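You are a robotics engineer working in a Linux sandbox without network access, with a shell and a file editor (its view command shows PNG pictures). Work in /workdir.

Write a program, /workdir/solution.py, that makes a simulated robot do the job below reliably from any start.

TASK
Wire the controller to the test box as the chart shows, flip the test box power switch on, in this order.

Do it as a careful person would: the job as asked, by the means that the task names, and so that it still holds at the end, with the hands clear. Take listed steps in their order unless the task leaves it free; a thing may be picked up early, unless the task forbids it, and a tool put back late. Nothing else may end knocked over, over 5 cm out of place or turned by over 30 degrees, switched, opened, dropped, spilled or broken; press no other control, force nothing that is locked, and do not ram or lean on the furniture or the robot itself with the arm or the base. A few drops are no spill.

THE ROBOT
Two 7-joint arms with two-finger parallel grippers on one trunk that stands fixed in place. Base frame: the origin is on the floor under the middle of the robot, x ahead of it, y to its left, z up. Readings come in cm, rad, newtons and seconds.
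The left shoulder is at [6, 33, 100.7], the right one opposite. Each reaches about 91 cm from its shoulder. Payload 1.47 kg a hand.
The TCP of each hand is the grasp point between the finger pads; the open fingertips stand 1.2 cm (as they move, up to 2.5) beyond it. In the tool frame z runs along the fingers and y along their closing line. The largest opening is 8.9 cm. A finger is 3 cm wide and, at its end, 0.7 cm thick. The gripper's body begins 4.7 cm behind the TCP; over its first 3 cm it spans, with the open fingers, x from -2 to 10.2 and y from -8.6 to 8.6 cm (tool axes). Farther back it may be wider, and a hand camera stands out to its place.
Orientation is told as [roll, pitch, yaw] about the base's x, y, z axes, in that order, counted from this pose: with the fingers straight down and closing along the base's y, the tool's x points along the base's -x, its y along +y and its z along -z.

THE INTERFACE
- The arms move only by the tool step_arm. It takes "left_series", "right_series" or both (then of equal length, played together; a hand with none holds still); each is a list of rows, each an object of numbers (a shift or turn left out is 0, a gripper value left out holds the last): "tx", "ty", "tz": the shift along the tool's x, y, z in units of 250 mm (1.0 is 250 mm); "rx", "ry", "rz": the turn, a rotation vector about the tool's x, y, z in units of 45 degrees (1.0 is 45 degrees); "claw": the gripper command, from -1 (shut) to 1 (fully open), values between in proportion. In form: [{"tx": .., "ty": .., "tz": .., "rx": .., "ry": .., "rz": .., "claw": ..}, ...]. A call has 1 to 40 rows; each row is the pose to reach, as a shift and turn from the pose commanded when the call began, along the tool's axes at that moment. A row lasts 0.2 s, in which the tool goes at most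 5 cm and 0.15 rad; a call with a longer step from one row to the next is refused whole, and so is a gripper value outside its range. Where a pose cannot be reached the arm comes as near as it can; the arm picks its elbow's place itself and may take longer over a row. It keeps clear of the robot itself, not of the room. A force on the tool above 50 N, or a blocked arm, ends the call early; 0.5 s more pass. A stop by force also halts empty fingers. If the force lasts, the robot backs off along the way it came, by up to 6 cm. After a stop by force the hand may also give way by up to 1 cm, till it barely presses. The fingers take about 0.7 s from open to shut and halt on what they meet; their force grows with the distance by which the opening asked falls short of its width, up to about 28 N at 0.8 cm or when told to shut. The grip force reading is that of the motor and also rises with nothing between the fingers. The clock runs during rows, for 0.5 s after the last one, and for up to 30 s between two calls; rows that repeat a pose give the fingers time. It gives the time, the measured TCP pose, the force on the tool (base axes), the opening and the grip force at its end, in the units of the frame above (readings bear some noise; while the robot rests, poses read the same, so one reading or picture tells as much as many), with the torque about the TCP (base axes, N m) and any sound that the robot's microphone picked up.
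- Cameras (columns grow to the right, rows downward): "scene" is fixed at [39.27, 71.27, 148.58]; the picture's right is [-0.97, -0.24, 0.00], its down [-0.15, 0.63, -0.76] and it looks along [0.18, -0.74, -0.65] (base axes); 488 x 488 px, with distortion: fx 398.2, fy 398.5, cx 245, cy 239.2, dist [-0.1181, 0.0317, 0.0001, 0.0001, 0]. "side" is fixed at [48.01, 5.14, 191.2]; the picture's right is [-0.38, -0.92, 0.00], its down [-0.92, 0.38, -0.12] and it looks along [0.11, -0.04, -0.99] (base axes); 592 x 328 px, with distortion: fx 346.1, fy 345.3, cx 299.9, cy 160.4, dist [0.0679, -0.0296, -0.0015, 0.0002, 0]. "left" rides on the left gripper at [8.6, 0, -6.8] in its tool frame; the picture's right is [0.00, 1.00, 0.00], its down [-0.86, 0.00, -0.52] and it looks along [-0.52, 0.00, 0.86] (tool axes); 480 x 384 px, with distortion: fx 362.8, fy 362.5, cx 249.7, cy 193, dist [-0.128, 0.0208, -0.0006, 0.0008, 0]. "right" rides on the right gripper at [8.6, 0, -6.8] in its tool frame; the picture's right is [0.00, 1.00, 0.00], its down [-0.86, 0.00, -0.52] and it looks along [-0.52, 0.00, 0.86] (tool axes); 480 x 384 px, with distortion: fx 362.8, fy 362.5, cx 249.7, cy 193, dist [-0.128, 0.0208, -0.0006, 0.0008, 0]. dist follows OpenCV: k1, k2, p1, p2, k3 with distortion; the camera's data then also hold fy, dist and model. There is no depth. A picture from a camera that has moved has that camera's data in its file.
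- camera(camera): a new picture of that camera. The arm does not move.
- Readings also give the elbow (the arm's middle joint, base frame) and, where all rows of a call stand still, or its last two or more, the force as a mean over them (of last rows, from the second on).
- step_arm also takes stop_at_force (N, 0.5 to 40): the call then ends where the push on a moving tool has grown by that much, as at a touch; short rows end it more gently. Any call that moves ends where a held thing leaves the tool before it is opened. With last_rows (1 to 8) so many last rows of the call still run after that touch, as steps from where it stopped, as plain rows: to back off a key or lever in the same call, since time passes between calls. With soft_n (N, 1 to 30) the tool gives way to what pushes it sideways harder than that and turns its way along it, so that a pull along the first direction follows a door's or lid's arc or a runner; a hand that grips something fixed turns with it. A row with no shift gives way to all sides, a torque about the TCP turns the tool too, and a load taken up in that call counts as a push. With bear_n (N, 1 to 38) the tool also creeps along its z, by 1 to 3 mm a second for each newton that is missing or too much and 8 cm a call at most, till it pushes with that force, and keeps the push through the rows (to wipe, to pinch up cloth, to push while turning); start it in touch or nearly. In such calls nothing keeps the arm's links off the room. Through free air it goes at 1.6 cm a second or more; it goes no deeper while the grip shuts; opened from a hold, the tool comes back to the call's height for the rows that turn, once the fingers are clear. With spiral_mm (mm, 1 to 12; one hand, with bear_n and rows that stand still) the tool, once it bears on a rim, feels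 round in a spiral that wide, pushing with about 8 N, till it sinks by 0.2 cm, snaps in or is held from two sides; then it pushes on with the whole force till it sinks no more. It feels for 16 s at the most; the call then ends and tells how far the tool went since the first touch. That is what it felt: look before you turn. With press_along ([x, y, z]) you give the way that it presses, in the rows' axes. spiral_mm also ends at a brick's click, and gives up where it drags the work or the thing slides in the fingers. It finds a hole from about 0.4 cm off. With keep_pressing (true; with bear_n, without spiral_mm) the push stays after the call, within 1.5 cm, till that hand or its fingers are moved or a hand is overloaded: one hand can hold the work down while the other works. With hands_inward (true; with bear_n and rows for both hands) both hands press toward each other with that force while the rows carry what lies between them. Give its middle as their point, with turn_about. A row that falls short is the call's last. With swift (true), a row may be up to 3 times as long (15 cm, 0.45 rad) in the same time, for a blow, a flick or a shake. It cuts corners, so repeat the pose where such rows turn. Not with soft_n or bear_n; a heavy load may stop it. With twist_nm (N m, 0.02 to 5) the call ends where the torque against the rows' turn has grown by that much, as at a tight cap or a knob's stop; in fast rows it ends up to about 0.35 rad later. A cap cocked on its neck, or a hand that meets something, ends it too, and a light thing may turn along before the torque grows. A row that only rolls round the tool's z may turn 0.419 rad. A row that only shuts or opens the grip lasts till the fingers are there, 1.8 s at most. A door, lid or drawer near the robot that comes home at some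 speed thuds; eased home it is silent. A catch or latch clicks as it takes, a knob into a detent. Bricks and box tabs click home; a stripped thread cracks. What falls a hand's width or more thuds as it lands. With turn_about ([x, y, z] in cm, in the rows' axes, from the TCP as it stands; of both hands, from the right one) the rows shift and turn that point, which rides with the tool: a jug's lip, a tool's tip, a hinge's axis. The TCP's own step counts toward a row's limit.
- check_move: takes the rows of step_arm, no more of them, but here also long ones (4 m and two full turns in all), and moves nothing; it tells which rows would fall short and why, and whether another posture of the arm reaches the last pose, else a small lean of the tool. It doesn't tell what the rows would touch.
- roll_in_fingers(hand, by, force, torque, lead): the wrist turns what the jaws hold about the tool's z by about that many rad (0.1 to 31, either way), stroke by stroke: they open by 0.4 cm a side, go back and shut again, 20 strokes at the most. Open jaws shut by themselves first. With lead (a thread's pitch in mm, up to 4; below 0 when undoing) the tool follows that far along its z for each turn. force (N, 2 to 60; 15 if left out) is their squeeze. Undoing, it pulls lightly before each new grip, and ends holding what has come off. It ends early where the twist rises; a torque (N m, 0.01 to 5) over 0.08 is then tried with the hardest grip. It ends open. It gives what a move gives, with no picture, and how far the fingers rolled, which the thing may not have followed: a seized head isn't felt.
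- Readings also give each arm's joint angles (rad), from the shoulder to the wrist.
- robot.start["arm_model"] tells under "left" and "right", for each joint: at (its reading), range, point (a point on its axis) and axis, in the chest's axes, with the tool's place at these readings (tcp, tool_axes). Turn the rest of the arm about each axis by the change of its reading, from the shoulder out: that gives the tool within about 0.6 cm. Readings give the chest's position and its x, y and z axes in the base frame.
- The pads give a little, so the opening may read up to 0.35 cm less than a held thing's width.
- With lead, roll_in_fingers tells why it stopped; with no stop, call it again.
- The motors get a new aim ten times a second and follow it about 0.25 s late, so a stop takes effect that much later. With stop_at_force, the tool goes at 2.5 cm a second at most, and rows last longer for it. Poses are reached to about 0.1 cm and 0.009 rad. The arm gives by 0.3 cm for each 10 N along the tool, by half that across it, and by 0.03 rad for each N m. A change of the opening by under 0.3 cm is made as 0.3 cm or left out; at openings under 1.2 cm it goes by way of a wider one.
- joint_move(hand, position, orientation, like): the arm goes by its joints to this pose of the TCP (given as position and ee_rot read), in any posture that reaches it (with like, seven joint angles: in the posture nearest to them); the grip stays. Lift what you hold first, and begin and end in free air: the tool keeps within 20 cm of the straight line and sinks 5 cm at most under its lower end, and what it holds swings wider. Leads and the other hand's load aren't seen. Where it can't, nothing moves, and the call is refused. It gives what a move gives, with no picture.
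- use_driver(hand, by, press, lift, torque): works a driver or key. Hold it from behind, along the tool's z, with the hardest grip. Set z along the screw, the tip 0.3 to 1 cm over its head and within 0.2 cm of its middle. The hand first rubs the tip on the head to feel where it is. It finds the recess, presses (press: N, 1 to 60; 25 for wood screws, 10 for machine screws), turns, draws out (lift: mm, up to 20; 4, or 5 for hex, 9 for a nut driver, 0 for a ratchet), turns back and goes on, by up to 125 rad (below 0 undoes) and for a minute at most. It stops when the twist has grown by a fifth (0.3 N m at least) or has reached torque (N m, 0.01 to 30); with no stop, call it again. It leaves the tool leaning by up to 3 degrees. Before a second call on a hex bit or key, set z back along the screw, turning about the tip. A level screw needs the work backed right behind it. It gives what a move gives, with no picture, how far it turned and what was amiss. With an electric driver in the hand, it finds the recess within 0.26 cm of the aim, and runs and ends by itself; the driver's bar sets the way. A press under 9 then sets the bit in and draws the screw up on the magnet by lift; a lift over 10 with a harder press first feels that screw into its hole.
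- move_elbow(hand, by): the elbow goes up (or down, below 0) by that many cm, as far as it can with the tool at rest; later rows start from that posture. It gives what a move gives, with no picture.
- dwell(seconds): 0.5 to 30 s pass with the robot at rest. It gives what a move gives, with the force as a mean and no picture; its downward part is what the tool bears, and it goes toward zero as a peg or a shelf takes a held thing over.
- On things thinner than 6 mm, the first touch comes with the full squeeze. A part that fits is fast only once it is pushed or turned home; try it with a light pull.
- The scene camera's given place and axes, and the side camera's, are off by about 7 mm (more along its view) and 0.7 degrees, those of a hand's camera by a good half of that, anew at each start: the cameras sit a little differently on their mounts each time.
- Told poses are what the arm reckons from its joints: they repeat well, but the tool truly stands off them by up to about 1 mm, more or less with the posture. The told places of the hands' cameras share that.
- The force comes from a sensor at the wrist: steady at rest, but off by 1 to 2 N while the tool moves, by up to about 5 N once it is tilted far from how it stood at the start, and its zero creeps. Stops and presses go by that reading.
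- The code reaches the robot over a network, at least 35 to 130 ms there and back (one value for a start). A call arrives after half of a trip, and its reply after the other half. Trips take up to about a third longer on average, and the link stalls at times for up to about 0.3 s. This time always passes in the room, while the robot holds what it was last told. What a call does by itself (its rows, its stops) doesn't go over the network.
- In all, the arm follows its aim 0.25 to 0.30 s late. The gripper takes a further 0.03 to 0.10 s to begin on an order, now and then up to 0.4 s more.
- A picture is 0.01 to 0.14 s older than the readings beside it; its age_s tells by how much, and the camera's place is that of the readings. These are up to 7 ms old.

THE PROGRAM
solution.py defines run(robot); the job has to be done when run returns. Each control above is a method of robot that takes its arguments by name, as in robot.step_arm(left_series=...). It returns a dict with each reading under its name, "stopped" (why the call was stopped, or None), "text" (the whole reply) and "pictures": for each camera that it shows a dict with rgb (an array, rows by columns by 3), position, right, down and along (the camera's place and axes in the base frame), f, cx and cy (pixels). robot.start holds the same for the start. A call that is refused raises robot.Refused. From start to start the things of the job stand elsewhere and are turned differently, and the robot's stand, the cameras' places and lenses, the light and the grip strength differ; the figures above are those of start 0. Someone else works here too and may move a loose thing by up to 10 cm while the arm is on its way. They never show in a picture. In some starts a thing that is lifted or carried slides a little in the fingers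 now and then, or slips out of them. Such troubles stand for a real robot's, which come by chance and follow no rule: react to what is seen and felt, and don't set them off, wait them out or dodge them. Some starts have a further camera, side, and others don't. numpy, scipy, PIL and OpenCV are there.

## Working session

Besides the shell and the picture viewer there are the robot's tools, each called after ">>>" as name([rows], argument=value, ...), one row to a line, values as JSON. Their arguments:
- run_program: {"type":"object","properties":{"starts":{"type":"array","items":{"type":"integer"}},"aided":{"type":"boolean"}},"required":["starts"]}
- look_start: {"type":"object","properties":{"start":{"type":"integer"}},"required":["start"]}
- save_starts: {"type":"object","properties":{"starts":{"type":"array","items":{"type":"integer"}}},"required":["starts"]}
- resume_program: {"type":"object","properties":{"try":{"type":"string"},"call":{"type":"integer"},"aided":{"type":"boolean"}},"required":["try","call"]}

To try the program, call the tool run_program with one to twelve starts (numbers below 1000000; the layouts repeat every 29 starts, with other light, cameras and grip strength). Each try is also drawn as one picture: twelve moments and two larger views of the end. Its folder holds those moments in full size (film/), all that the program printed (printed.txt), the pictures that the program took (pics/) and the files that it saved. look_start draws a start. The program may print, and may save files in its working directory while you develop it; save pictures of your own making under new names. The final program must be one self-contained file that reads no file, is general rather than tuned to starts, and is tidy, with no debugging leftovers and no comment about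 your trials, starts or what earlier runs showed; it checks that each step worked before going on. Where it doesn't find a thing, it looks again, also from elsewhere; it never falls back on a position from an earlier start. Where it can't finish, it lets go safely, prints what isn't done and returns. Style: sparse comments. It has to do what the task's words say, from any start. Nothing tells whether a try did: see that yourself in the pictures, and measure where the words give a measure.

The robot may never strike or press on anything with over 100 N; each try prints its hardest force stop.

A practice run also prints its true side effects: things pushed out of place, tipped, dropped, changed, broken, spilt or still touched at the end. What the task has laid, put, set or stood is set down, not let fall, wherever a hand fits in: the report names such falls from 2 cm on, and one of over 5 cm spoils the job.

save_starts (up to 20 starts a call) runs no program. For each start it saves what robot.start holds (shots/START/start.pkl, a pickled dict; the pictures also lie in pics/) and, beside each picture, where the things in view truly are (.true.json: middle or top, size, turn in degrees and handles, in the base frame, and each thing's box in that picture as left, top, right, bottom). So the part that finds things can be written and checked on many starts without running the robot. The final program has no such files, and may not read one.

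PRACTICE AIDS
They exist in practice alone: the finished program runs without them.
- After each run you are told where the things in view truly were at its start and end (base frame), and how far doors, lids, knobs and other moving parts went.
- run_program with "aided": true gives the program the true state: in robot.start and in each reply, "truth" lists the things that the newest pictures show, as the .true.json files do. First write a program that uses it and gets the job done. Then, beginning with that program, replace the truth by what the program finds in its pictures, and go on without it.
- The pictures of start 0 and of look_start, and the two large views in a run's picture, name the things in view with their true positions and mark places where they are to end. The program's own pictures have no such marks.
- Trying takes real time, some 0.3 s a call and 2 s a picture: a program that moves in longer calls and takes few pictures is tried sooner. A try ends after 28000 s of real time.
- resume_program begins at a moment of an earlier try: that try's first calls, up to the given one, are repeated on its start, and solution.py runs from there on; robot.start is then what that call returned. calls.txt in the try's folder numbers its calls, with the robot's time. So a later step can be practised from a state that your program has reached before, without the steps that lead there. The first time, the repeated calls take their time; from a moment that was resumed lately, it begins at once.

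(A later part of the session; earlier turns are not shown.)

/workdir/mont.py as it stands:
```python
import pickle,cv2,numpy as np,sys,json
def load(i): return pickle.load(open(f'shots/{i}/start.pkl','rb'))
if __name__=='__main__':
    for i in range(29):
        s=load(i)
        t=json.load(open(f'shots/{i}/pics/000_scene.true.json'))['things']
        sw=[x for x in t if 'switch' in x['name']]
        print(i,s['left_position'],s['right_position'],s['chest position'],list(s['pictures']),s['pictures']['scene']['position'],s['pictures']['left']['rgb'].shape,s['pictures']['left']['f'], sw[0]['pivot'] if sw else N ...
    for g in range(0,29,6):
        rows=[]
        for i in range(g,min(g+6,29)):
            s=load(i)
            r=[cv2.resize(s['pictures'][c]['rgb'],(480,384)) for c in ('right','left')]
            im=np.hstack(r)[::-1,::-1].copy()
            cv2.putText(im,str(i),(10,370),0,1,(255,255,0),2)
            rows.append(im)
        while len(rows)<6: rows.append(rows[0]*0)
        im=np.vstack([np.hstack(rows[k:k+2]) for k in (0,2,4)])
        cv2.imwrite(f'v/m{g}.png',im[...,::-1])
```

View /workdir/v/m0.png

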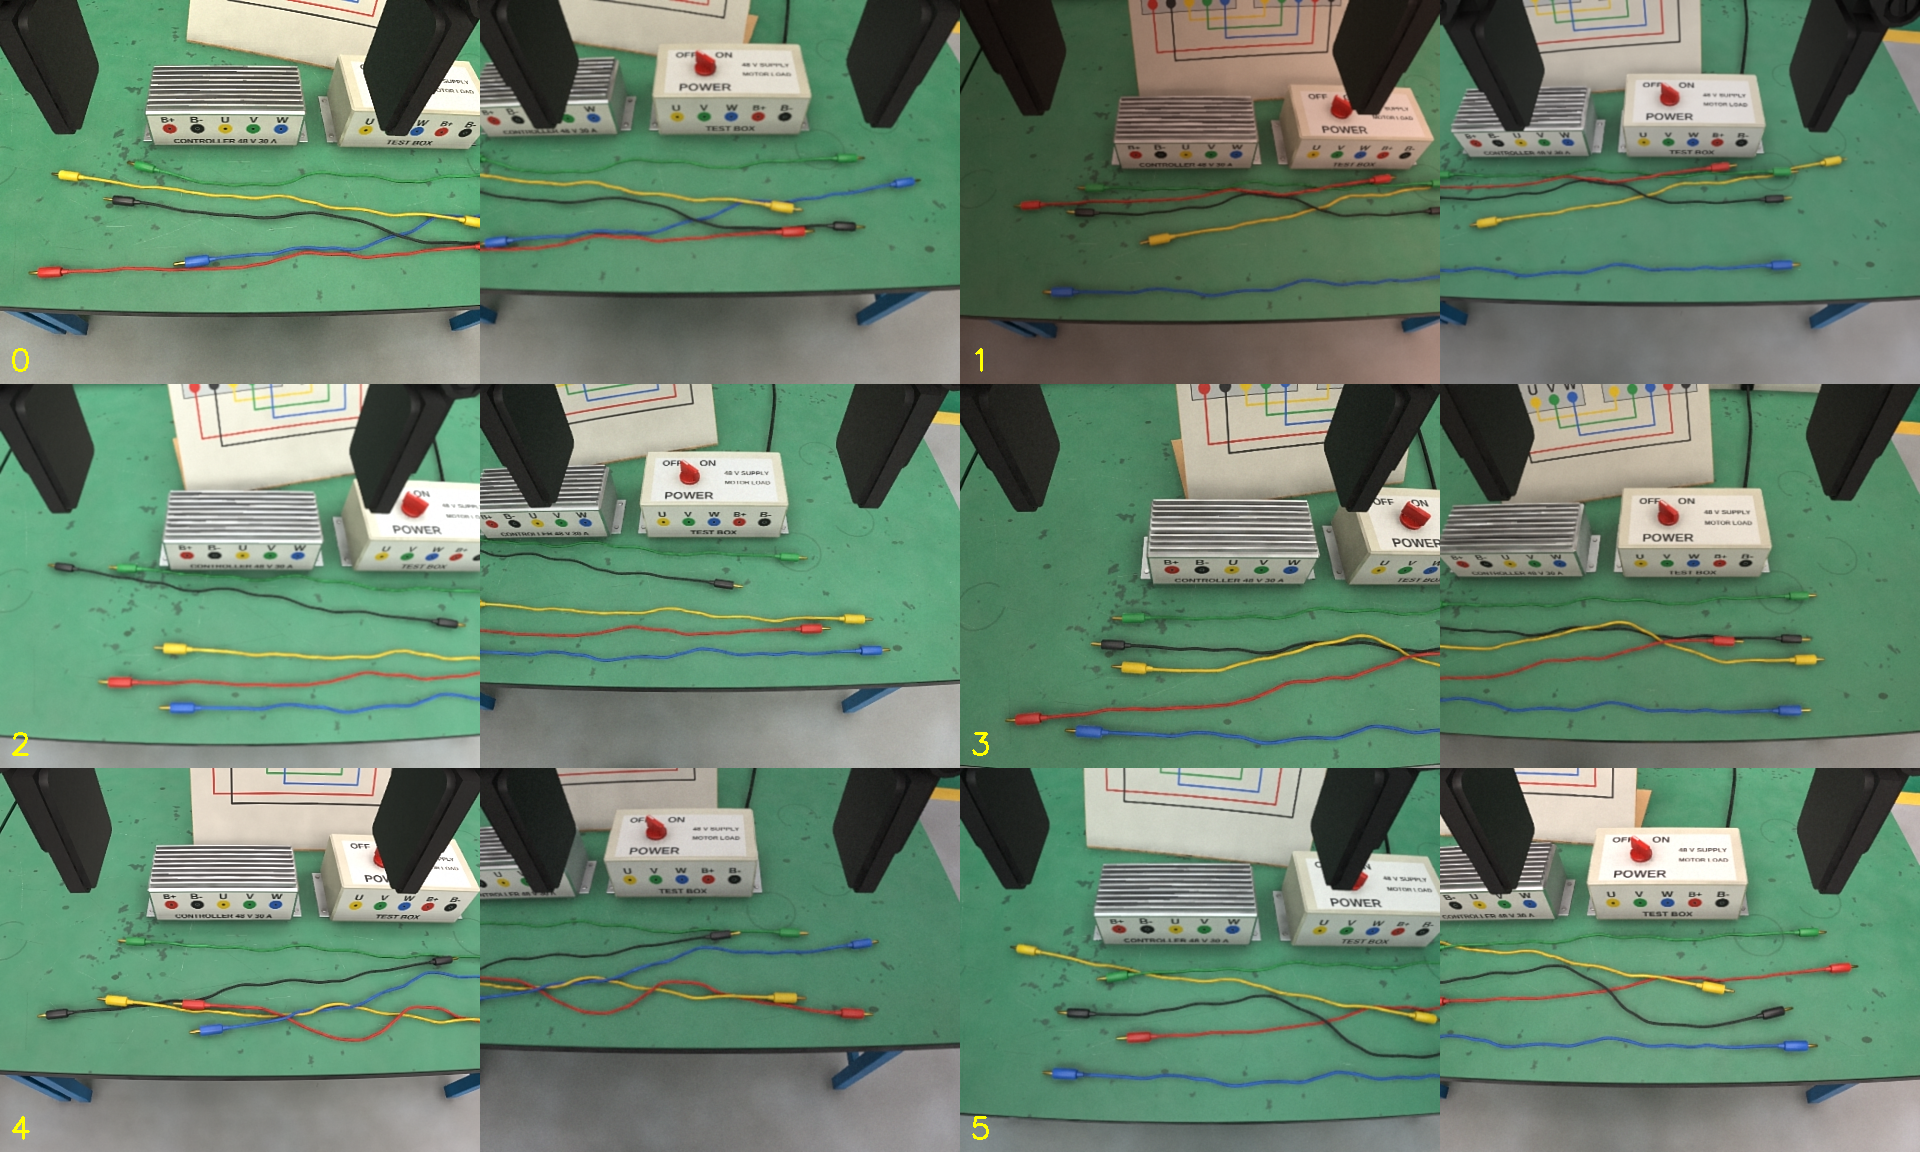

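View /workdir/v/m6.png

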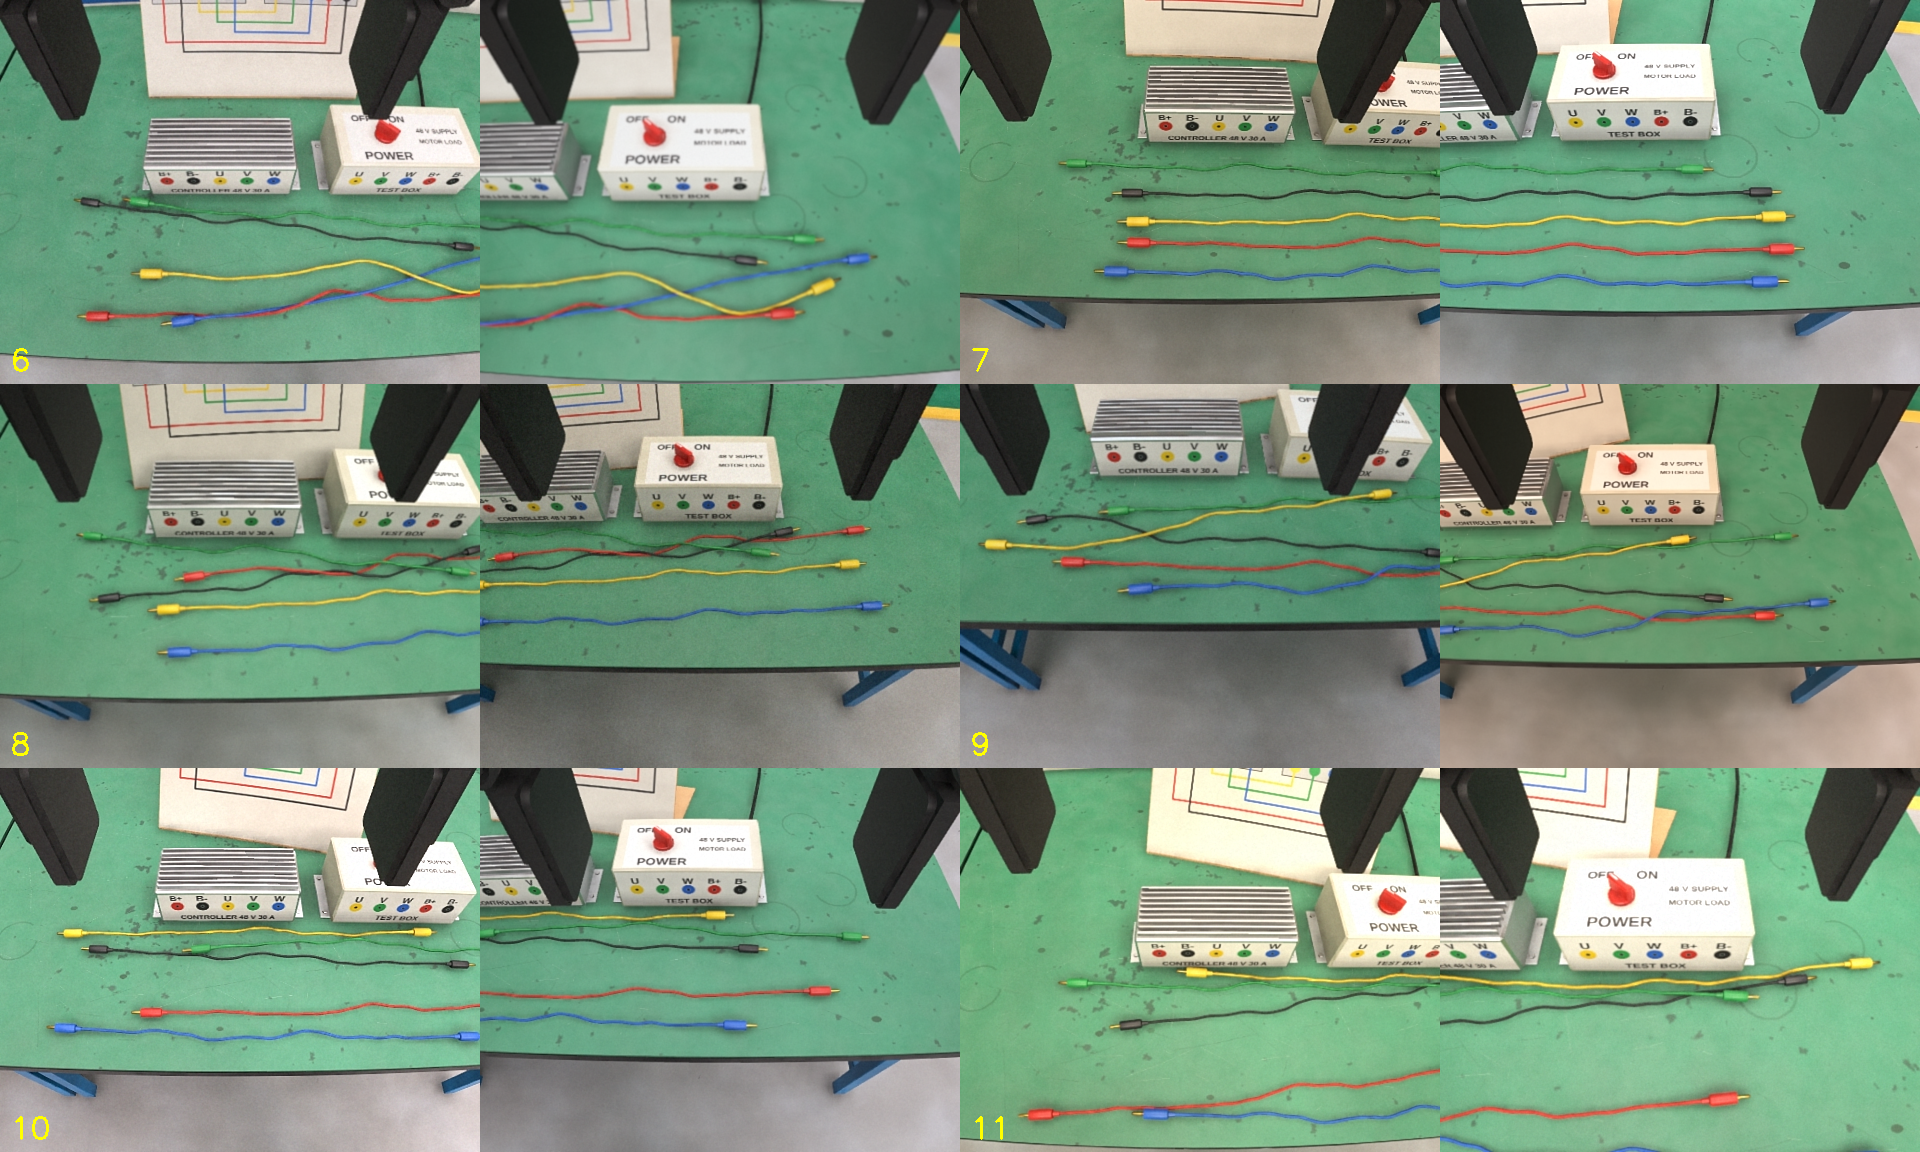

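```bash
cd /workdir; cat > m2.py <<'E'
from mont import *
ims=[]
for i in range(12,29):
    s=load(i)
    im=cv2.resize(s['pictures']['side']['rgb'],(592,328))
    cv2.putText(im,str(i),(10,320),0,1,(255,255,0),2)
    ims.append(im)
ims.append(ims[0]*0)
cv2.imwrite('v/side.png',np.vstack([np.hstack(ims[k:k+3]) for k in range(0,18,3)])[...,::-1])
E
python3 m2.py; python3 - <<'E'
import json
for i in range(29):
    t=json.load(open(f'/workdir/shots/{i}/pics/000_scene.true.json'))['things']
    sw=[x for x in t if 'switch' in x['name']][0]['pivot']
    print(i,sw[:2],' '.join(f"{x['name'][:3]}({x['centre'][0]:.0f},{x['centre'][1]:.0f},{x['centre'][2]:.1f},{x['yaw']:.0f},{x['tilt']})" for x in t if 'plug' in x['name']))
E
```

```text
0 [71.5, -16.0] blu(46,14,74.6,-172,90) blu(56,-47,74.6,-171,90) red(45,34,74.6,-176,90) red(48,-29,74.6,-179,90) yel(60,34,74.6,172,90) yel(52,-27,74.7,169,89) bla(56,25,74.6,174,90) bla(49,-36,74.6,177,90) gre(62,23,74.6,163,90) gre(61,-39,74.6,-178,90)
1 [71.5, -16.0] blu(44,29,74.6,-179,90) blu(45,-34,74.6,-179,90) red(58,37,74.6,-176,90) red(64,-25,74.6,-172,90) yel(52,14,74.6,-168,90) yel(65,-46,74.6,-168,90) bla(57,27,74.6,178,90) bla(57,-34,74.6,-177,90) gre(62,26,74.6,-180,90) gre(62,-36,75.0,-180,90)
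2 [66.5, -21.0] blu(39,13,74.6,-180,90) blu(40,-49,74.6,-180,90) red(43,22,74.6,-179,90) red(44,-40,74.6,-179,90) yel(48,15,74.6,178,90) yel(45,-47,74.6,178,90) bla(61,34,74.6,171,90) bla(51,-27,74.6,171,90) gre(61,24,74.6,176,90) gre(56,-38,74.6,176,90)
3 [61.5, -21.0] blu(35,24,74.6,179,90) blu(34,-38,74.6,179,90) red(36,32,74.6,-173,90) red(44,-30,74.7,178,89) yel(43,19,74.6,176,90) yel(41,-42,74.6,-180,90) bla(46,22,74.6,178,90) bla(44,-40,74.6,177,90) gre(50,19,74.6,-178,90) gre(52,-43,74.6,-178,90)
4 [71.5, -11.0] blu(46,17,74.7,-173,88) blu(56,-44,74.6,-171,90) red(50,20,74.7,177,90) red(44,-40,74.6,176,90) yel(51,31,74.7,174,90) yel(47,-30,74.7,179,89) bla(48,40,74.6,-172,90) bla(58,-22,74.6,-171,90) gre(62,30,74.6,177,90) gre(58,-32,74.6,177,90)
5 [66.5, -16.0] blu(41,24,74.6,179,90) blu(40,-38,74.6,179,90) red(46,15,74.6,-176,90) red(52,-47,74.6,-175,90) yel(60,34,74.6,169,90) yel(48,-27,74.7,169,90) bla(49,24,74.6,178,90) bla(44,-35,74.6,-167,90) gre(55,19,74.6,-171,90) gre(58,-43,74.6,-178,90)
6 [61.5, -6.0] blu(35,25,74.6,180,90) blu(46,-36,74.6,161,90) red(36,38,74.6,-178,90) red(38,-24,74.6,-177,90) yel(42,30,74.6,-180,90) yel(42,-30,74.6,-159,90) bla(54,42,74.6,170,90) bla(46,-20,74.6,172,90) gre(54,34,74.6,171,90) gre(49,-28,74.6,176,90)
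7 [71.5, -16.0] blu(43,25,74.6,180,90) blu(43,-37,74.6,180,90) red(48,22,74.6,180,90) red(48,-40,74.6,180,90) yel(51,22,74.6,-179,90) yel(52,-40,74.6,-179,90) bla(56,24,74.6,-180,90) bla(56,-38,74.6,-180,90) gre(61,33,74.6,179,90) gre(60,-29,74.6,179,90)
8 [71.5, -16.0] blu(46,17,74.6,-177,90) blu(49,-46,74.6,-177,90) red(58,15,74.6,-169,90) red(64,-46,74.6,-172,90) yel(53,19,74.6,-176,90) yel(57,-44,74.6,-176,90) bla(54,28,74.6,-172,90) bla(63,-33,74.7,-164,89) gre(66,32,74.6,172,90) gre(59,-29,74.7,173,90)
9 [76.5, -6.0] blu(50,23,74.6,-174,90) blu(55,-38,74.6,-176,90) red(54,33,74.6,178,90) red(52,-29,74.6,-179,90) yel(57,45,74.6,177,90) yel(67,-16,74.7,-169,89) bla(62,40,74.6,-171,90) bla(56,-21,74.6,175,90) gre(63,28,74.6,-175,90) gre(68,-34,74.6,-175,90)
10 [71.5, -11.0] blu(46,40,74.6,178,90) blu(44,-22,74.6,178,90) red(49,27,74.6,-179,90) red(50,-35,74.6,-179,90) yel(63,42,74.6,-180,90) yel(64,-20,74.6,-180,90) bla(60,37,74.6,177,90) bla(57,-25,74.6,177,90) gre(60,20,74.7,-173,90) gre(60,-42,74.6,177,90)
11 [61.5, -16.0] blu(34,19,74.6,179,90) blu(32,-44,74.6,178,90) red(34,34,74.6,-175,90) red(39,-28,74.6,-175,90) yel(55,13,74.6,176,90) yel(57,-49,74.6,-176,90) bla(46,23,74.6,-172,90) bla(54,-39,74.6,-172,90) gre(53,32,74.6,179,90) gre(52,-31,74.7,176,89)
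12 [61.5, -6.0] blu(34,35,74.6,-178,90) blu(36,-27,74.6,-178,90) red(38,38,74.6,-179,90) red(40,-24,74.6,-179,90) yel(54,40,74.6,179,90) yel(54,-22,74.7,166,90) bla(58,48,74.6,174,90) bla(47,-13,74.6,172,90) gre(50,23,74.6,-175,90) gre(59,-39,74.6,-171,90)
13 [66.5, -6.0] blu(39,32,74.6,-178,90) blu(41,-30,74.6,-178,90) red(48,47,74.6,-170,90) red(58,-14,74.6,-167,90) yel(40,43,74.6,-174,90) yel(47,-19,74.6,-174,90) bla(43,41,74.6,-172,90) bla(52,-20,74.6,-172,90) gre(52,35,74.6,-160,90) gre(56,-24,74.6,-156,90)
14 [71.5, -11.0] blu(44,33,74.6,-180,90) blu(44,-29,74.6,-180,90) red(47,30,74.6,-179,90) red(49,-31,74.6,-178,90) yel(54,40,74.6,174,90) yel(47,-21,74.6,-179,90) bla(55,26,74.6,178,90) bla(53,-36,74.6,178,90) gre(63,24,74.6,180,90) gre(63,-38,74.6,180,90)
15 [71.5, -11.0] blu(45,24,74.6,-176,90) blu(50,-38,74.6,-175,90) red(49,42,74.6,17,90) red(50,-18,74.6,-10,90) yel(47,33,74.6,-2,90) yel(51,-27,74.6,0,90) bla(60,42,74.6,179,90) bla(58,-20,74.6,179,90) gre(67,35,74.6,172,90) gre(62,-27,74.6,176,90)
16 [76.5, -6.0] blu(57,24,74.6,173,90) blu(58,-36,74.6,176,90) red(53,28,74.6,179,90) red(52,-34,74.6,179,90) yel(57,35,74.6,179,90) yel(56,-27,74.6,179,90) bla(59,31,74.6,16,90) bla(60,-27,74.6,-19,90) gre(62,40,74.6,-175,90) gre(68,-21,74.6,-174,90)
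17 [71.5, -16.0] blu(49,36,74.6,-176,90) blu(55,-26,74.6,-174,90) red(53,28,74.7,159,89) red(47,-34,74.6,176,90) yel(54,17,74.6,-177,90) yel(57,-45,74.6,-178,90) bla(56,26,74.6,179,90) bla(49,-34,74.6,154,90) gre(62,15,74.6,-180,90) gre(63,-47,74.6,-180,90)
18 [71.5, -16.0] blu(50,37,74.6,178,90) blu(47,-25,74.6,178,90) red(51,19,74.6,176,90) red(56,-43,74.6,-173,90) yel(45,26,74.6,169,90) yel(53,-35,74.6,-173,90) bla(55,31,74.6,-177,90) bla(59,-31,74.6,-177,90) gre(65,29,74.6,179,90) gre(63,-34,74.6,179,90)
19 [71.5, -11.0] blu(53,40,74.6,-175,90) blu(56,-22,74.6,179,90) red(49,22,74.6,-173,90) red(56,-40,74.6,-173,90) yel(50,25,74.6,-163,90) yel(52,-35,74.6,-165,90) bla(64,21,74.6,180,90) bla(63,-41,74.6,180,90) gre(60,30,74.6,-179,90) gre(61,-32,74.6,-179,90)
20 [66.5, -11.0] blu(46,40,74.6,-169,90) blu(38,-19,74.6,168,90) red(43,39,74.6,175,90) red(43,-23,74.6,-179,90) yel(46,22,74.6,-178,90) yel(48,-40,74.6,-178,90) bla(49,34,74.6,-179,90) bla(50,-28,74.6,-179,90) gre(54,33,74.6,-177,90) gre(56,-29,74.6,-177,90)
21 [66.5, -6.0] blu(38,36,74.6,-178,90) blu(40,-27,74.6,-178,90) red(48,44,74.6,177,90) red(43,-17,74.7,166,89) yel(46,34,74.7,174,90) yel(44,-28,74.6,179,90) bla(59,48,74.6,172,90) bla(50,-13,74.6,172,90) gre(58,33,74.6,-179,90) gre(60,-29,74.6,-179,90)
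22 [76.5, -6.0] blu(50,43,74.6,-179,90) blu(51,-19,74.6,-179,90) red(57,42,74.6,178,90) red(54,-18,74.6,-159,90) yel(56,27,74.6,-180,90) yel(56,-35,74.6,-180,90) bla(62,42,74.6,178,90) bla(60,-20,74.6,178,90) gre(69,43,74.6,179,90) gre(67,-19,74.6,179,90)
23 [66.5, -6.0] blu(42,29,74.6,178,90) blu(40,-34,74.6,178,90) red(42,50,74.6,-177,90) red(46,-12,74.6,-177,90) yel(49,27,74.6,-170,90) yel(59,-34,74.6,-171,90) bla(48,47,74.6,-171,90) bla(58,-14,74.6,-172,90) gre(55,36,74.6,-179,90) gre(52,-26,74.6,179,90)
24 [66.5, -16.0] blu(46,14,74.6,-176,90) blu(50,-48,74.6,-176,90) red(38,25,74.6,-177,90) red(42,-37,74.6,-177,90) yel(57,33,74.6,-179,90) yel(57,-29,74.6,-179,90) bla(46,34,74.6,-177,90) bla(49,-28,74.7,178,90) gre(54,26,74.6,176,90) gre(50,-36,74.6,175,90)
25 [76.5, -1.0] blu(49,45,74.6,-180,90) blu(50,-17,74.6,-180,90) red(61,30,74.7,-159,89) red(64,-31,74.6,177,90) yel(53,51,74.6,-175,90) yel(58,-11,74.6,-175,90) bla(68,50,74.6,179,90) bla(68,-12,74.6,179,90) gre(65,42,74.6,178,90) gre(62,-20,74.6,178,90)
26 [71.5, -11.0] blu(44,20,74.6,-175,90) blu(49,-42,74.6,-175,90) red(54,46,74.6,-179,90) red(57,-15,74.7,-163,90) yel(50,25,74.6,-169,90) yel(54,-36,74.6,-179,90) bla(55,36,74.6,-172,90) bla(64,-24,74.7,-160,90) gre(63,24,74.6,180,90) gre(62,-38,74.6,-175,90)
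27 [71.5, -11.0] blu(43,33,74.6,179,90) blu(42,-29,74.6,179,90) red(60,46,74.6,170,90) red(49,-15,74.6,179,90) yel(51,29,74.6,179,90) yel(53,-33,74.6,-179,90) bla(57,20,74.6,-172,90) bla(66,-42,74.6,-172,90) gre(61,33,74.6,-161,90) gre(59,-28,74.6,59,90)
28 [71.5, -11.0] blu(43,27,74.6,-179,90) blu(44,-35,74.6,-179,90) red(58,44,74.6,172,90) red(50,-17,74.6,-169,90) yel(63,29,74.6,-178,90) yel(65,-33,74.6,-178,90) bla(51,37,74.6,-176,90) bla(55,-25,74.6,-176,90) gre(54,28,74.7,-174,90) gre(58,-34,74.6,-177,90)
```

View /workdir/v/side.png

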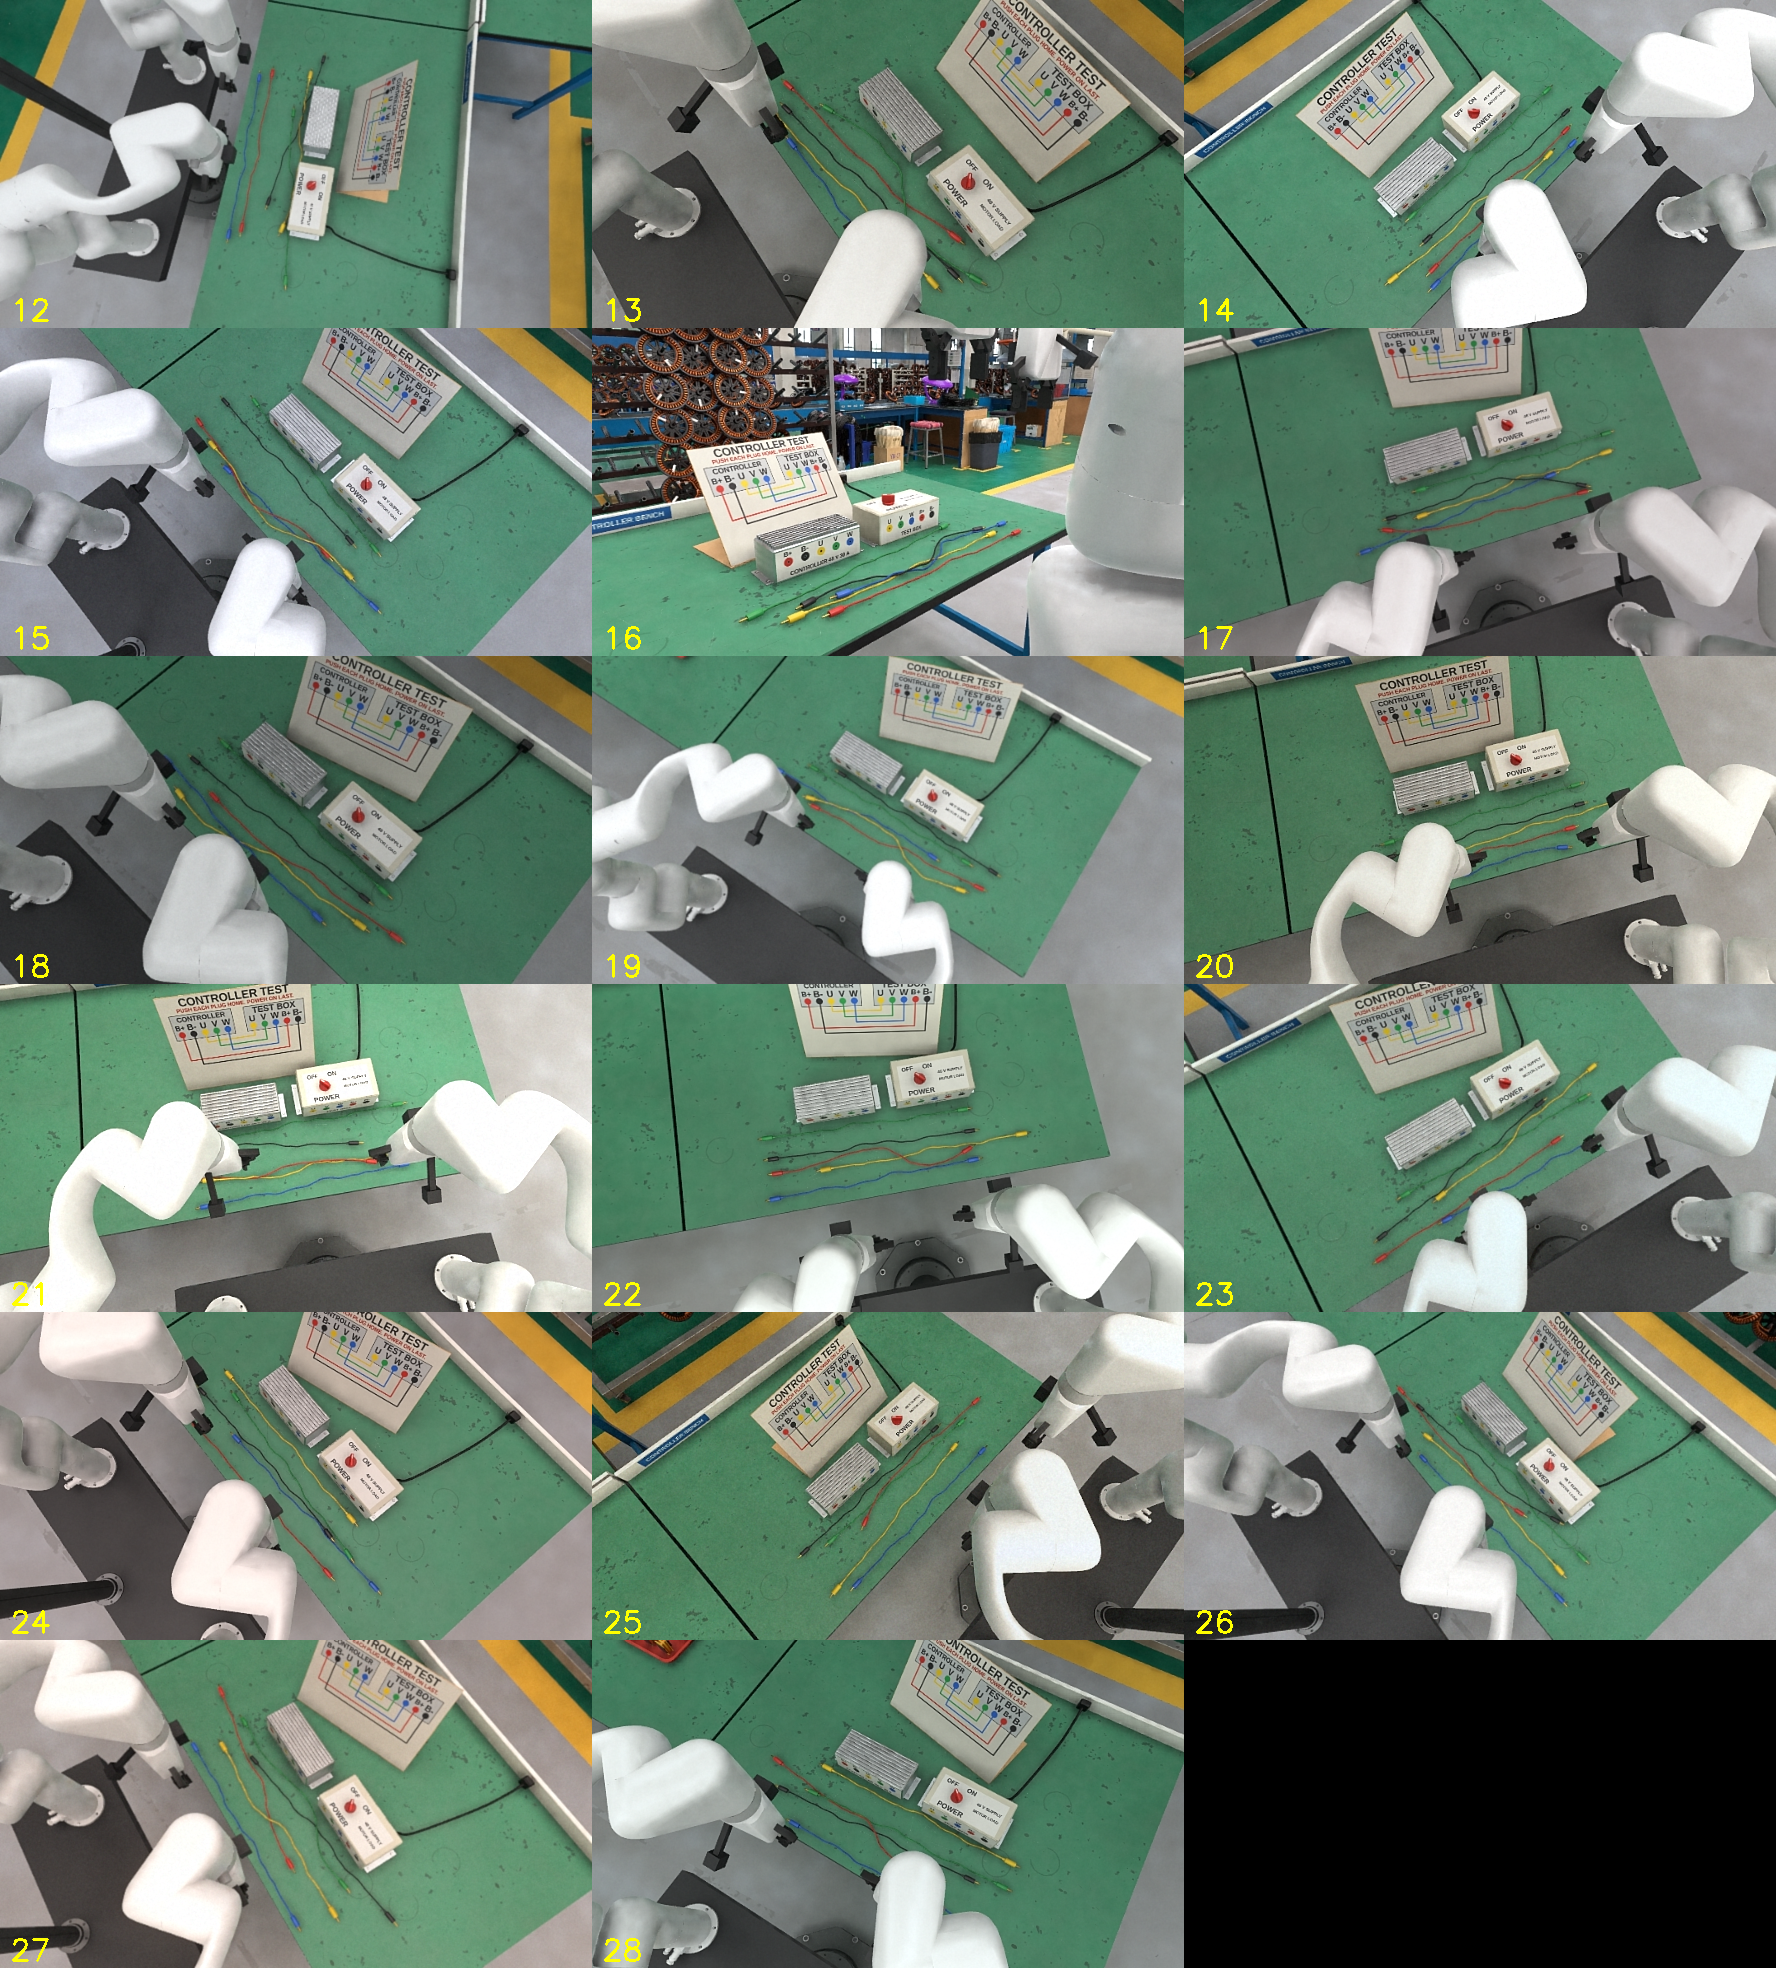

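```bash
cd /workdir; cat > geo.py <<'E'
from mont import *
from scipy.optimize import least_squares
def K(p): return np.array([[p['f'],0,p['cx']],[0,p.get('fy',p['f']),p['cy']],[0,0,1]])
def ray(p,uv):
    n=cv2.undistortPoints(np.array(uv,float).reshape(-1,1,2),K(p),np.array(p['dist'])).reshape(-1,2)
    d=n[:,:1]*p['right']+n[:,1:]*p['down']+p['along']
    return d/np.linalg.norm(d,axis=1)[:,None]
def proj(p,X):
    R=np.array([p['right'],p['down'],p['along']]);c=(np.asarray(X).reshape(-1,3)-p['position'])@R.T
    x=c[:,0]/c[:,2];y=c[:,1]/c[:,2];r=x*x+y*y;k1,k2,p1,p2,k3=p['dist']
    g=1+k1*r+k2*r*r
    return np.c_[p['f']*(x*g+2*p1*x*y+p2*(r+2*x*x))+p['cx'],p['fy']*(y*g+p1*(r+2*y*y)+2*p2*x*y)+p['cy']]
if __name__=='__main__':
  # average rectified front view, relative to the pivot
  outs=[]
  for dx in (-4,-4.5,-5,-5.5):
    acc=[]
    for i in range(29):
        s=load(i)
        t=json.load(open(f'shots/{i}/pics/000_scene.true.json'))['things']
        pv=np.array([x for x in t if 'switch' in x['name']][0]['pivot'])
        Y,Z=np.meshgrid(np.arange(38,-18,-0.04),np.arange(85,73,-0.04))
        X=np.stack([Y*0+pv[0]+dx,Y+pv[1],Z],-1)
        a=[]
        for c in ('left','right'):
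            p=s['pictures'][c]
            uv=proj(p,X).reshape(*Y.shape,2).astype(np.float32)
            a.append(cv2.remap(p['rgb'],uv[...,0],uv[...,1],cv2.INTER_CUBIC))
        acc.append(np.where((Y>10)[...,None],a[0],a[1]))
    outs.append(np.median(acc,0).astype(np.uint8))
  cv2.imwrite('v/a.png',np.vstack(outs)[...,::-1])
E
python3 geo.py
```

```text
(no output)
```

View /workdir/v/a.png

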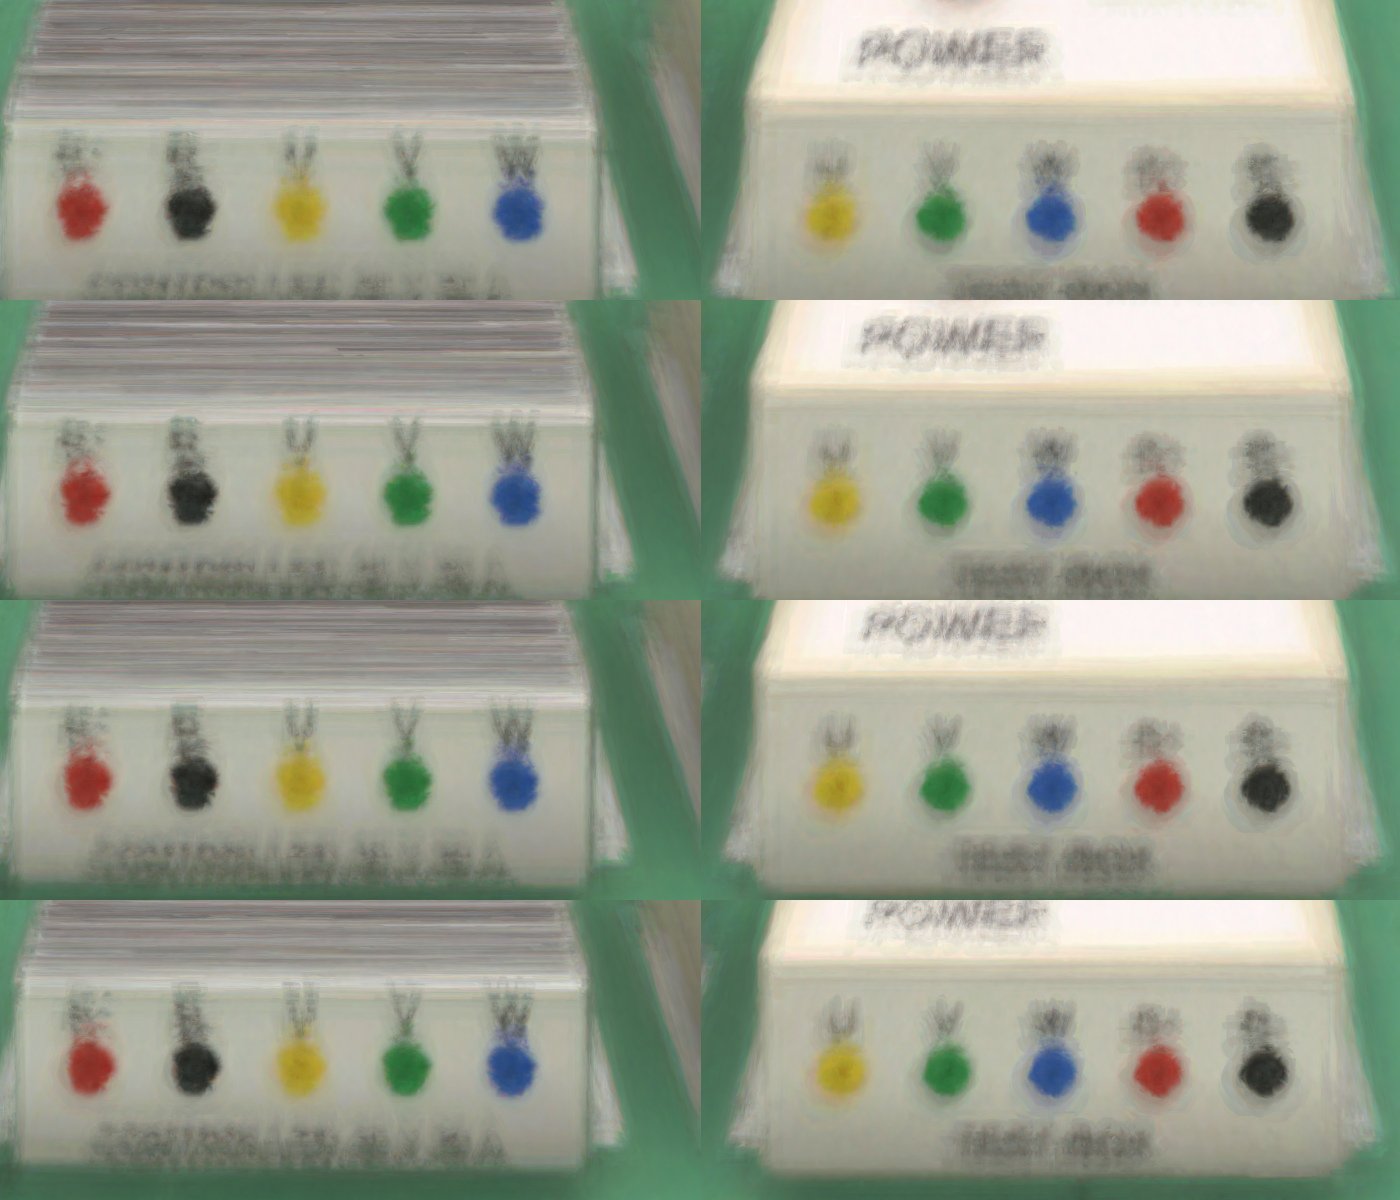

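```bash
cd /workdir; cat > lib0.py <<'E'
import numpy as np, cv2, pickle, time
from scipy.spatial.transform import Rotation as Rot
R0=np.diag([-1.,1,-1])
def ori(yaw=0,lean=0,roll=0):
    return Rot.from_euler('xyz',[roll,-lean,yaw],degrees=True).as_matrix()@R0
class B:
    def __init__(s,robot):
        s.r=robot; s.st=dict(robot.start); s.n=0; s.shots=[]
    def upd(s,rep):
        s.st.update(rep); return rep
    def pose(s,h):
        return np.array(s.st[h+'_position'],float),Rot.from_euler('xyz',s.st[h+'_ee_rot']).as_matrix()@R0
    def rows(s,h,p,R,step=4.0,astep=0.13,claw=None,n=None):
        p0,Ra=s.pose(h)
        d=Ra.T@(np.asarray(p,float)-p0); rv=Rot.from_matrix(Ra.T@R).as_rotvec()
        n=n or max(1,int(np.ceil(max(np.linalg.norm(d)/step,np.linalg.norm(rv)/astep))))
        out=[]
        for k in range(1,n+1):
            a=d*k/n/25; b=rv*k/n/(np.pi/4)
            row=dict(zip(('tx','ty','tz','rx','ry','rz'),map(float,(*a,*b))))
            if claw is not None: row['claw']=claw
            out.append(row)
        return out
    def go(s,h,p,R=None,step=4.0,claw=None,hold=1,**kw):
        if R is None: R=s.pose(h)[1]
        rows=s.rows(h,p,R,step,claw=claw)
        rows+=[rows[-1]]*hold
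        rep=s.upd(s.r.step_arm(**{h+'_series':rows},**kw))
        print('go',h,np.round(p,2),'->',rep[h+'_position'],rep[h+'_ee_rot'],'F',rep[h+'_contact_force'],'op',rep[h+'_opening'],rep['stopped'],list(rep.get('pictures',{})),'t',rep['t'])
        return rep
    def grip(s,h,c):
        rep=s.upd(s.r.step_arm(**{h+'_series':[{'claw':c}]}))
        print('grip',h,c,rep[h+'_opening'],rep[h+'_grip_force'],rep[h+'_contact_force'],rep['stopped'])
        return rep
    def cam(s,c,name=None):
        rep=s.upd(s.r.camera(camera=c)); p=dict(rep['pictures'][c]); p['state']={k:v for k,v in s.st.items() if k not in('pictures','arm_model')}
        s.n+=1; name=name or f'{s.n}'
        pickle.dump(p,open(f'x_{name}.pkl','wb')); return p
E
cat > e1.py <<'E'
def run(robot):
    b=B(robot)
    pv=np.array([t for t in robot.start['truth'] if 'switch' in t['name']][0]['pivot'])
    rep=b.go('left',[45,25,100],ori(0)); print(rep['text']); print(rep.keys())
    b.go('right',[50,-25,100],ori(0))
    # left camera looks at right gripper
    b.go('right',[55,-8,95],ori(0))
    b.go('left',[50,14,104],ori(-30,0))
    b.go('left',[55,10,102],ori(-30,0))
    print(robot.check_move(left_series=b.rows('left',[55,10,100],ori(-90,55),n=1))['text'])
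    b.go('left',[45,25,100],ori(0))
    b.go('right',[50,-10,100],ori(90-60))
    b.go('right',[55,-25,95],ori(0))
    for h,y in (('left',pv[1]+26),('right',pv[1]-4)):
        b.go(h,[55,y,90],ori(0)); b.cam(h,h+'_a')
        b.go(h,[58,y,82],ori(0,10)); b.cam(h,h+'_b')
        b.grip(h,-0.7); b.cam(h,h+'_c')
        b.grip(h,-1); b.cam(h,h+'_d')
        b.grip(h,1)
        b.go(h,[50,y*2,95],ori(0))
    b.go('left',[44.6,33.5,84],ori(90)); b.cam('left','plug1')
    b.go('left',[58,26,86],ori(90)); b.cam('left','plug2')
    b.go('right',[52,-33,86],ori(-90)); b.cam('right','plug3')
    b.go('right',[71.5,-16,95],ori(0,10)); b.cam('right','knob')
E
cat lib0.py e1.py > solution.py
```

```text
(no output)
```

>>> run_program(starts=[0], aided=true)

```text
start 0: the program ran to its end; ended at 47 s after 37 calls; force stops 0; side effects: none; picture: runs/003_start0/film.png
truly, at the start (base frame, cm): blue lead middle [51.1, -16.7, 74.3]; blue plug middle [46.4, 14.0, 74.6], turned -172.0 degrees; blue plug middle [56.2, -47.2, 74.6], turned -171.0 degrees; red lead middle [46.6, 2.5, 74.3]; red plug middle [44.6, 33.5, 74.6], turned -176.0 degrees; red plug middle [48.1, -28.6, 74.6], turned -179.0 degrees; yellow lead middle [56.1, 3.4, 74.3]; yellow plug middle [60.0, 34.3, 74.6], turned 172.0 degrees; yellow plug middle [52.0, -27.4, 74.7], turned 169.0 degrees; black lead middle [51.9, -5.5, 74.4]; black plug middle [55.6, 25.1, 74.6], turned 174.0 degrees; black plug middle [48.8, -36.0, 74.6], turned 177.0 degrees; green lead middle [59.9, -7.9, 74.3]; green plug middle [61.7, 22.7, 74.6], turned 163.0 degrees; green plug middle [60.8, -38.8, 74.6], turned -178.0 degrees; test box power switch middle [71.5, -16.0, 84.2], turned to 0.0 degrees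 (shut 0.0, open 90.0)
truly, at the end (base frame, cm): blue lead middle [51.1, -16.7, 74.3]; blue plug middle [46.4, 14.0, 74.6], turned -172.0 degrees; blue plug middle [56.2, -47.2, 74.6], turned -171.0 degrees; red lead middle [46.6, 2.5, 74.3]; red plug middle [44.6, 33.5, 74.6], turned -176.0 degrees; red plug middle [48.1, -28.6, 74.6], turned -179.0 degrees; yellow lead middle [56.1, 3.4, 74.3]; yellow plug middle [60.0, 34.3, 74.6], turned 172.0 degrees; yellow plug middle [52.0, -27.4, 74.7], turned 169.0 degrees; black lead middle [51.9, -5.5, 74.4]; black plug middle [55.6, 25.1, 74.6], turned 174.0 degrees; black plug middle [48.8, -36.0, 74.6], turned 177.0 degrees; green lead middle [59.9, -7.9, 74.3]; green plug middle [61.7, 22.7, 74.6], turned 163.0 degrees; green plug middle [60.8, -38.8, 74.6], turned -178.0 degrees; test box power switch middle [71.5, -16.0, 84.2], turned to 0.0 degrees (shut 0.0, open 90.0)
truly, parts that move: test box power switch turns from 0 (shut) to 90 (open) degrees: 0 at the start, 0 to 0 on the way, 0 at the end
 'right_moment', 'right_opening', 'right_grip_force', 'right_joint angles', 'right_elbow', "left joints allow a turn about the tool's z of", 'chest position', 'chest axes', 'truth', 'pictures'])
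go right [ 50 -25 100] -> [50.0, -25.03, 100.02] [0.0, 0.0, 0.0] F [-0.1, 0.1, 0.2] op 8.88 None [] t 4.0
go right [55 -8 95] -> [55.01, -8.08, 95.0] [0.0, 0.0, 0.0] F [0.3, -0.1, 0.0] op 8.88 None [] t 6.6
go left [ 50  14 104] -> [50.03, 14.0, 104.05] [0.0, -0.002, -0.527] F [0.3, 0.2, 0.1] op 8.88 None [] t 8.6
go left [ 55  10 102] -> [55.0, 9.95, 101.94] [0.0, 0.0, -0.527] F [0.3, 0.4, 0.1] op 8.88 None [] t 9.8
left hand would fall short: row 1 (row 1: joint 7 at its end (1 is at the shoulder); short by 0.8 cm and 0.593 rad; another posture of the arm reaches the last pose)
go left [ 45  25 100] -> [44.88, 25.0, 99.99] [-0.002, -0.004, 0.007] F [0.1, 0.3, -0.1] op 8.88 None [] t 11.6
go right [ 50 -10 100] -> [50.0, -10.03, 100.02] [-0.001, -0.003, 0.522] F [0.1, 0.3, 0.3] op 8.88 None [] t 14.0
go right [ 55 -25  95] -> [54.96, -24.85, 94.9] [0.0, 0.007, 0.0] F [0.2, 0.1, 0.1] op 8.88 None [] t 16.6
go left [55. 10. 90.] -> [54.95, 10.0, 90.06] [0.0, 0.0, 0.0] F [0.3, 0.0, 0.4] op 8.88 None [] t 18.6
go left [58. 10. 82.] -> [57.94, 10.01, 81.91] [-0.005, -0.168, -0.002] F [0.1, 0.0, 0.4] op 8.88 None [] t 20.0
grip left -0.7 1.27 0.1 [0.1, 0.0, 0.5] None
grip left -1 0.0 22.7 [0.2, 0.0, 0.5] None
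grip left 1 8.88 0.1 [0.1, 0.0, 0.5] None
go left [50. 20. 95.] -> [49.99, 19.97, 94.99] [0.006, -0.003, 0.0] F [0.0, 0.3, -0.3] op 8.88 None [] t 25.8
go right [ 55. -20.  90.] -> [54.95, -19.98, 90.04] [0.002, 0.0, 0.0] F [0.0, 0.1, 0.5] op 8.88 None [] t 27.0
go right [ 58. -20.  82.] -> [58.03, -20.06, 82.0] [0.002, -0.178, 0.003] F [0.2, 0.2, 0.0] op 8.88 None [] t 28.6
grip right -0.7 1.35 0.0 [0.2, 0.1, 0.2] None
grip right -1 0.0 22.4 [0.2, 0.2, 0.1] None
grip right 1 8.88 0.1 [0.1, 0.2, 0.1] None
go right [ 50. -40.  95.] -> [49.95, -39.92, 95.15] [-0.003, 0.0, 0.002] F [-0.1, -0.1, -0.1] op 8.88 None [] t 34.9
go left [44.6 33.5 84. ] -> [44.51, 33.42, 83.96] [0.005, 0.002, 1.574] F [0.2, 0.2, 0.1] op 8.88 None [] t 38.3
go left [58 26 86] -> [58.02, 25.99, 86.06] [0.002, 0.0, 1.572] F [0.4, 0.2, 0.1] op 8.88 None [] t 39.9
go right [ 52 -33  86] -> [52.02, -33.03, 86.04] [-0.007, 0.002, -1.578] F [0.3, 0.2, 0.1] op 8.88 None [] t 43.4
go right [ 71.5 -16.   95. ] -> [71.43, -15.88, 94.98] [-0.003, -0.176, 0.004] F [0.4, -0.3, 0.1] op 8.88 None [] t 47.0
```

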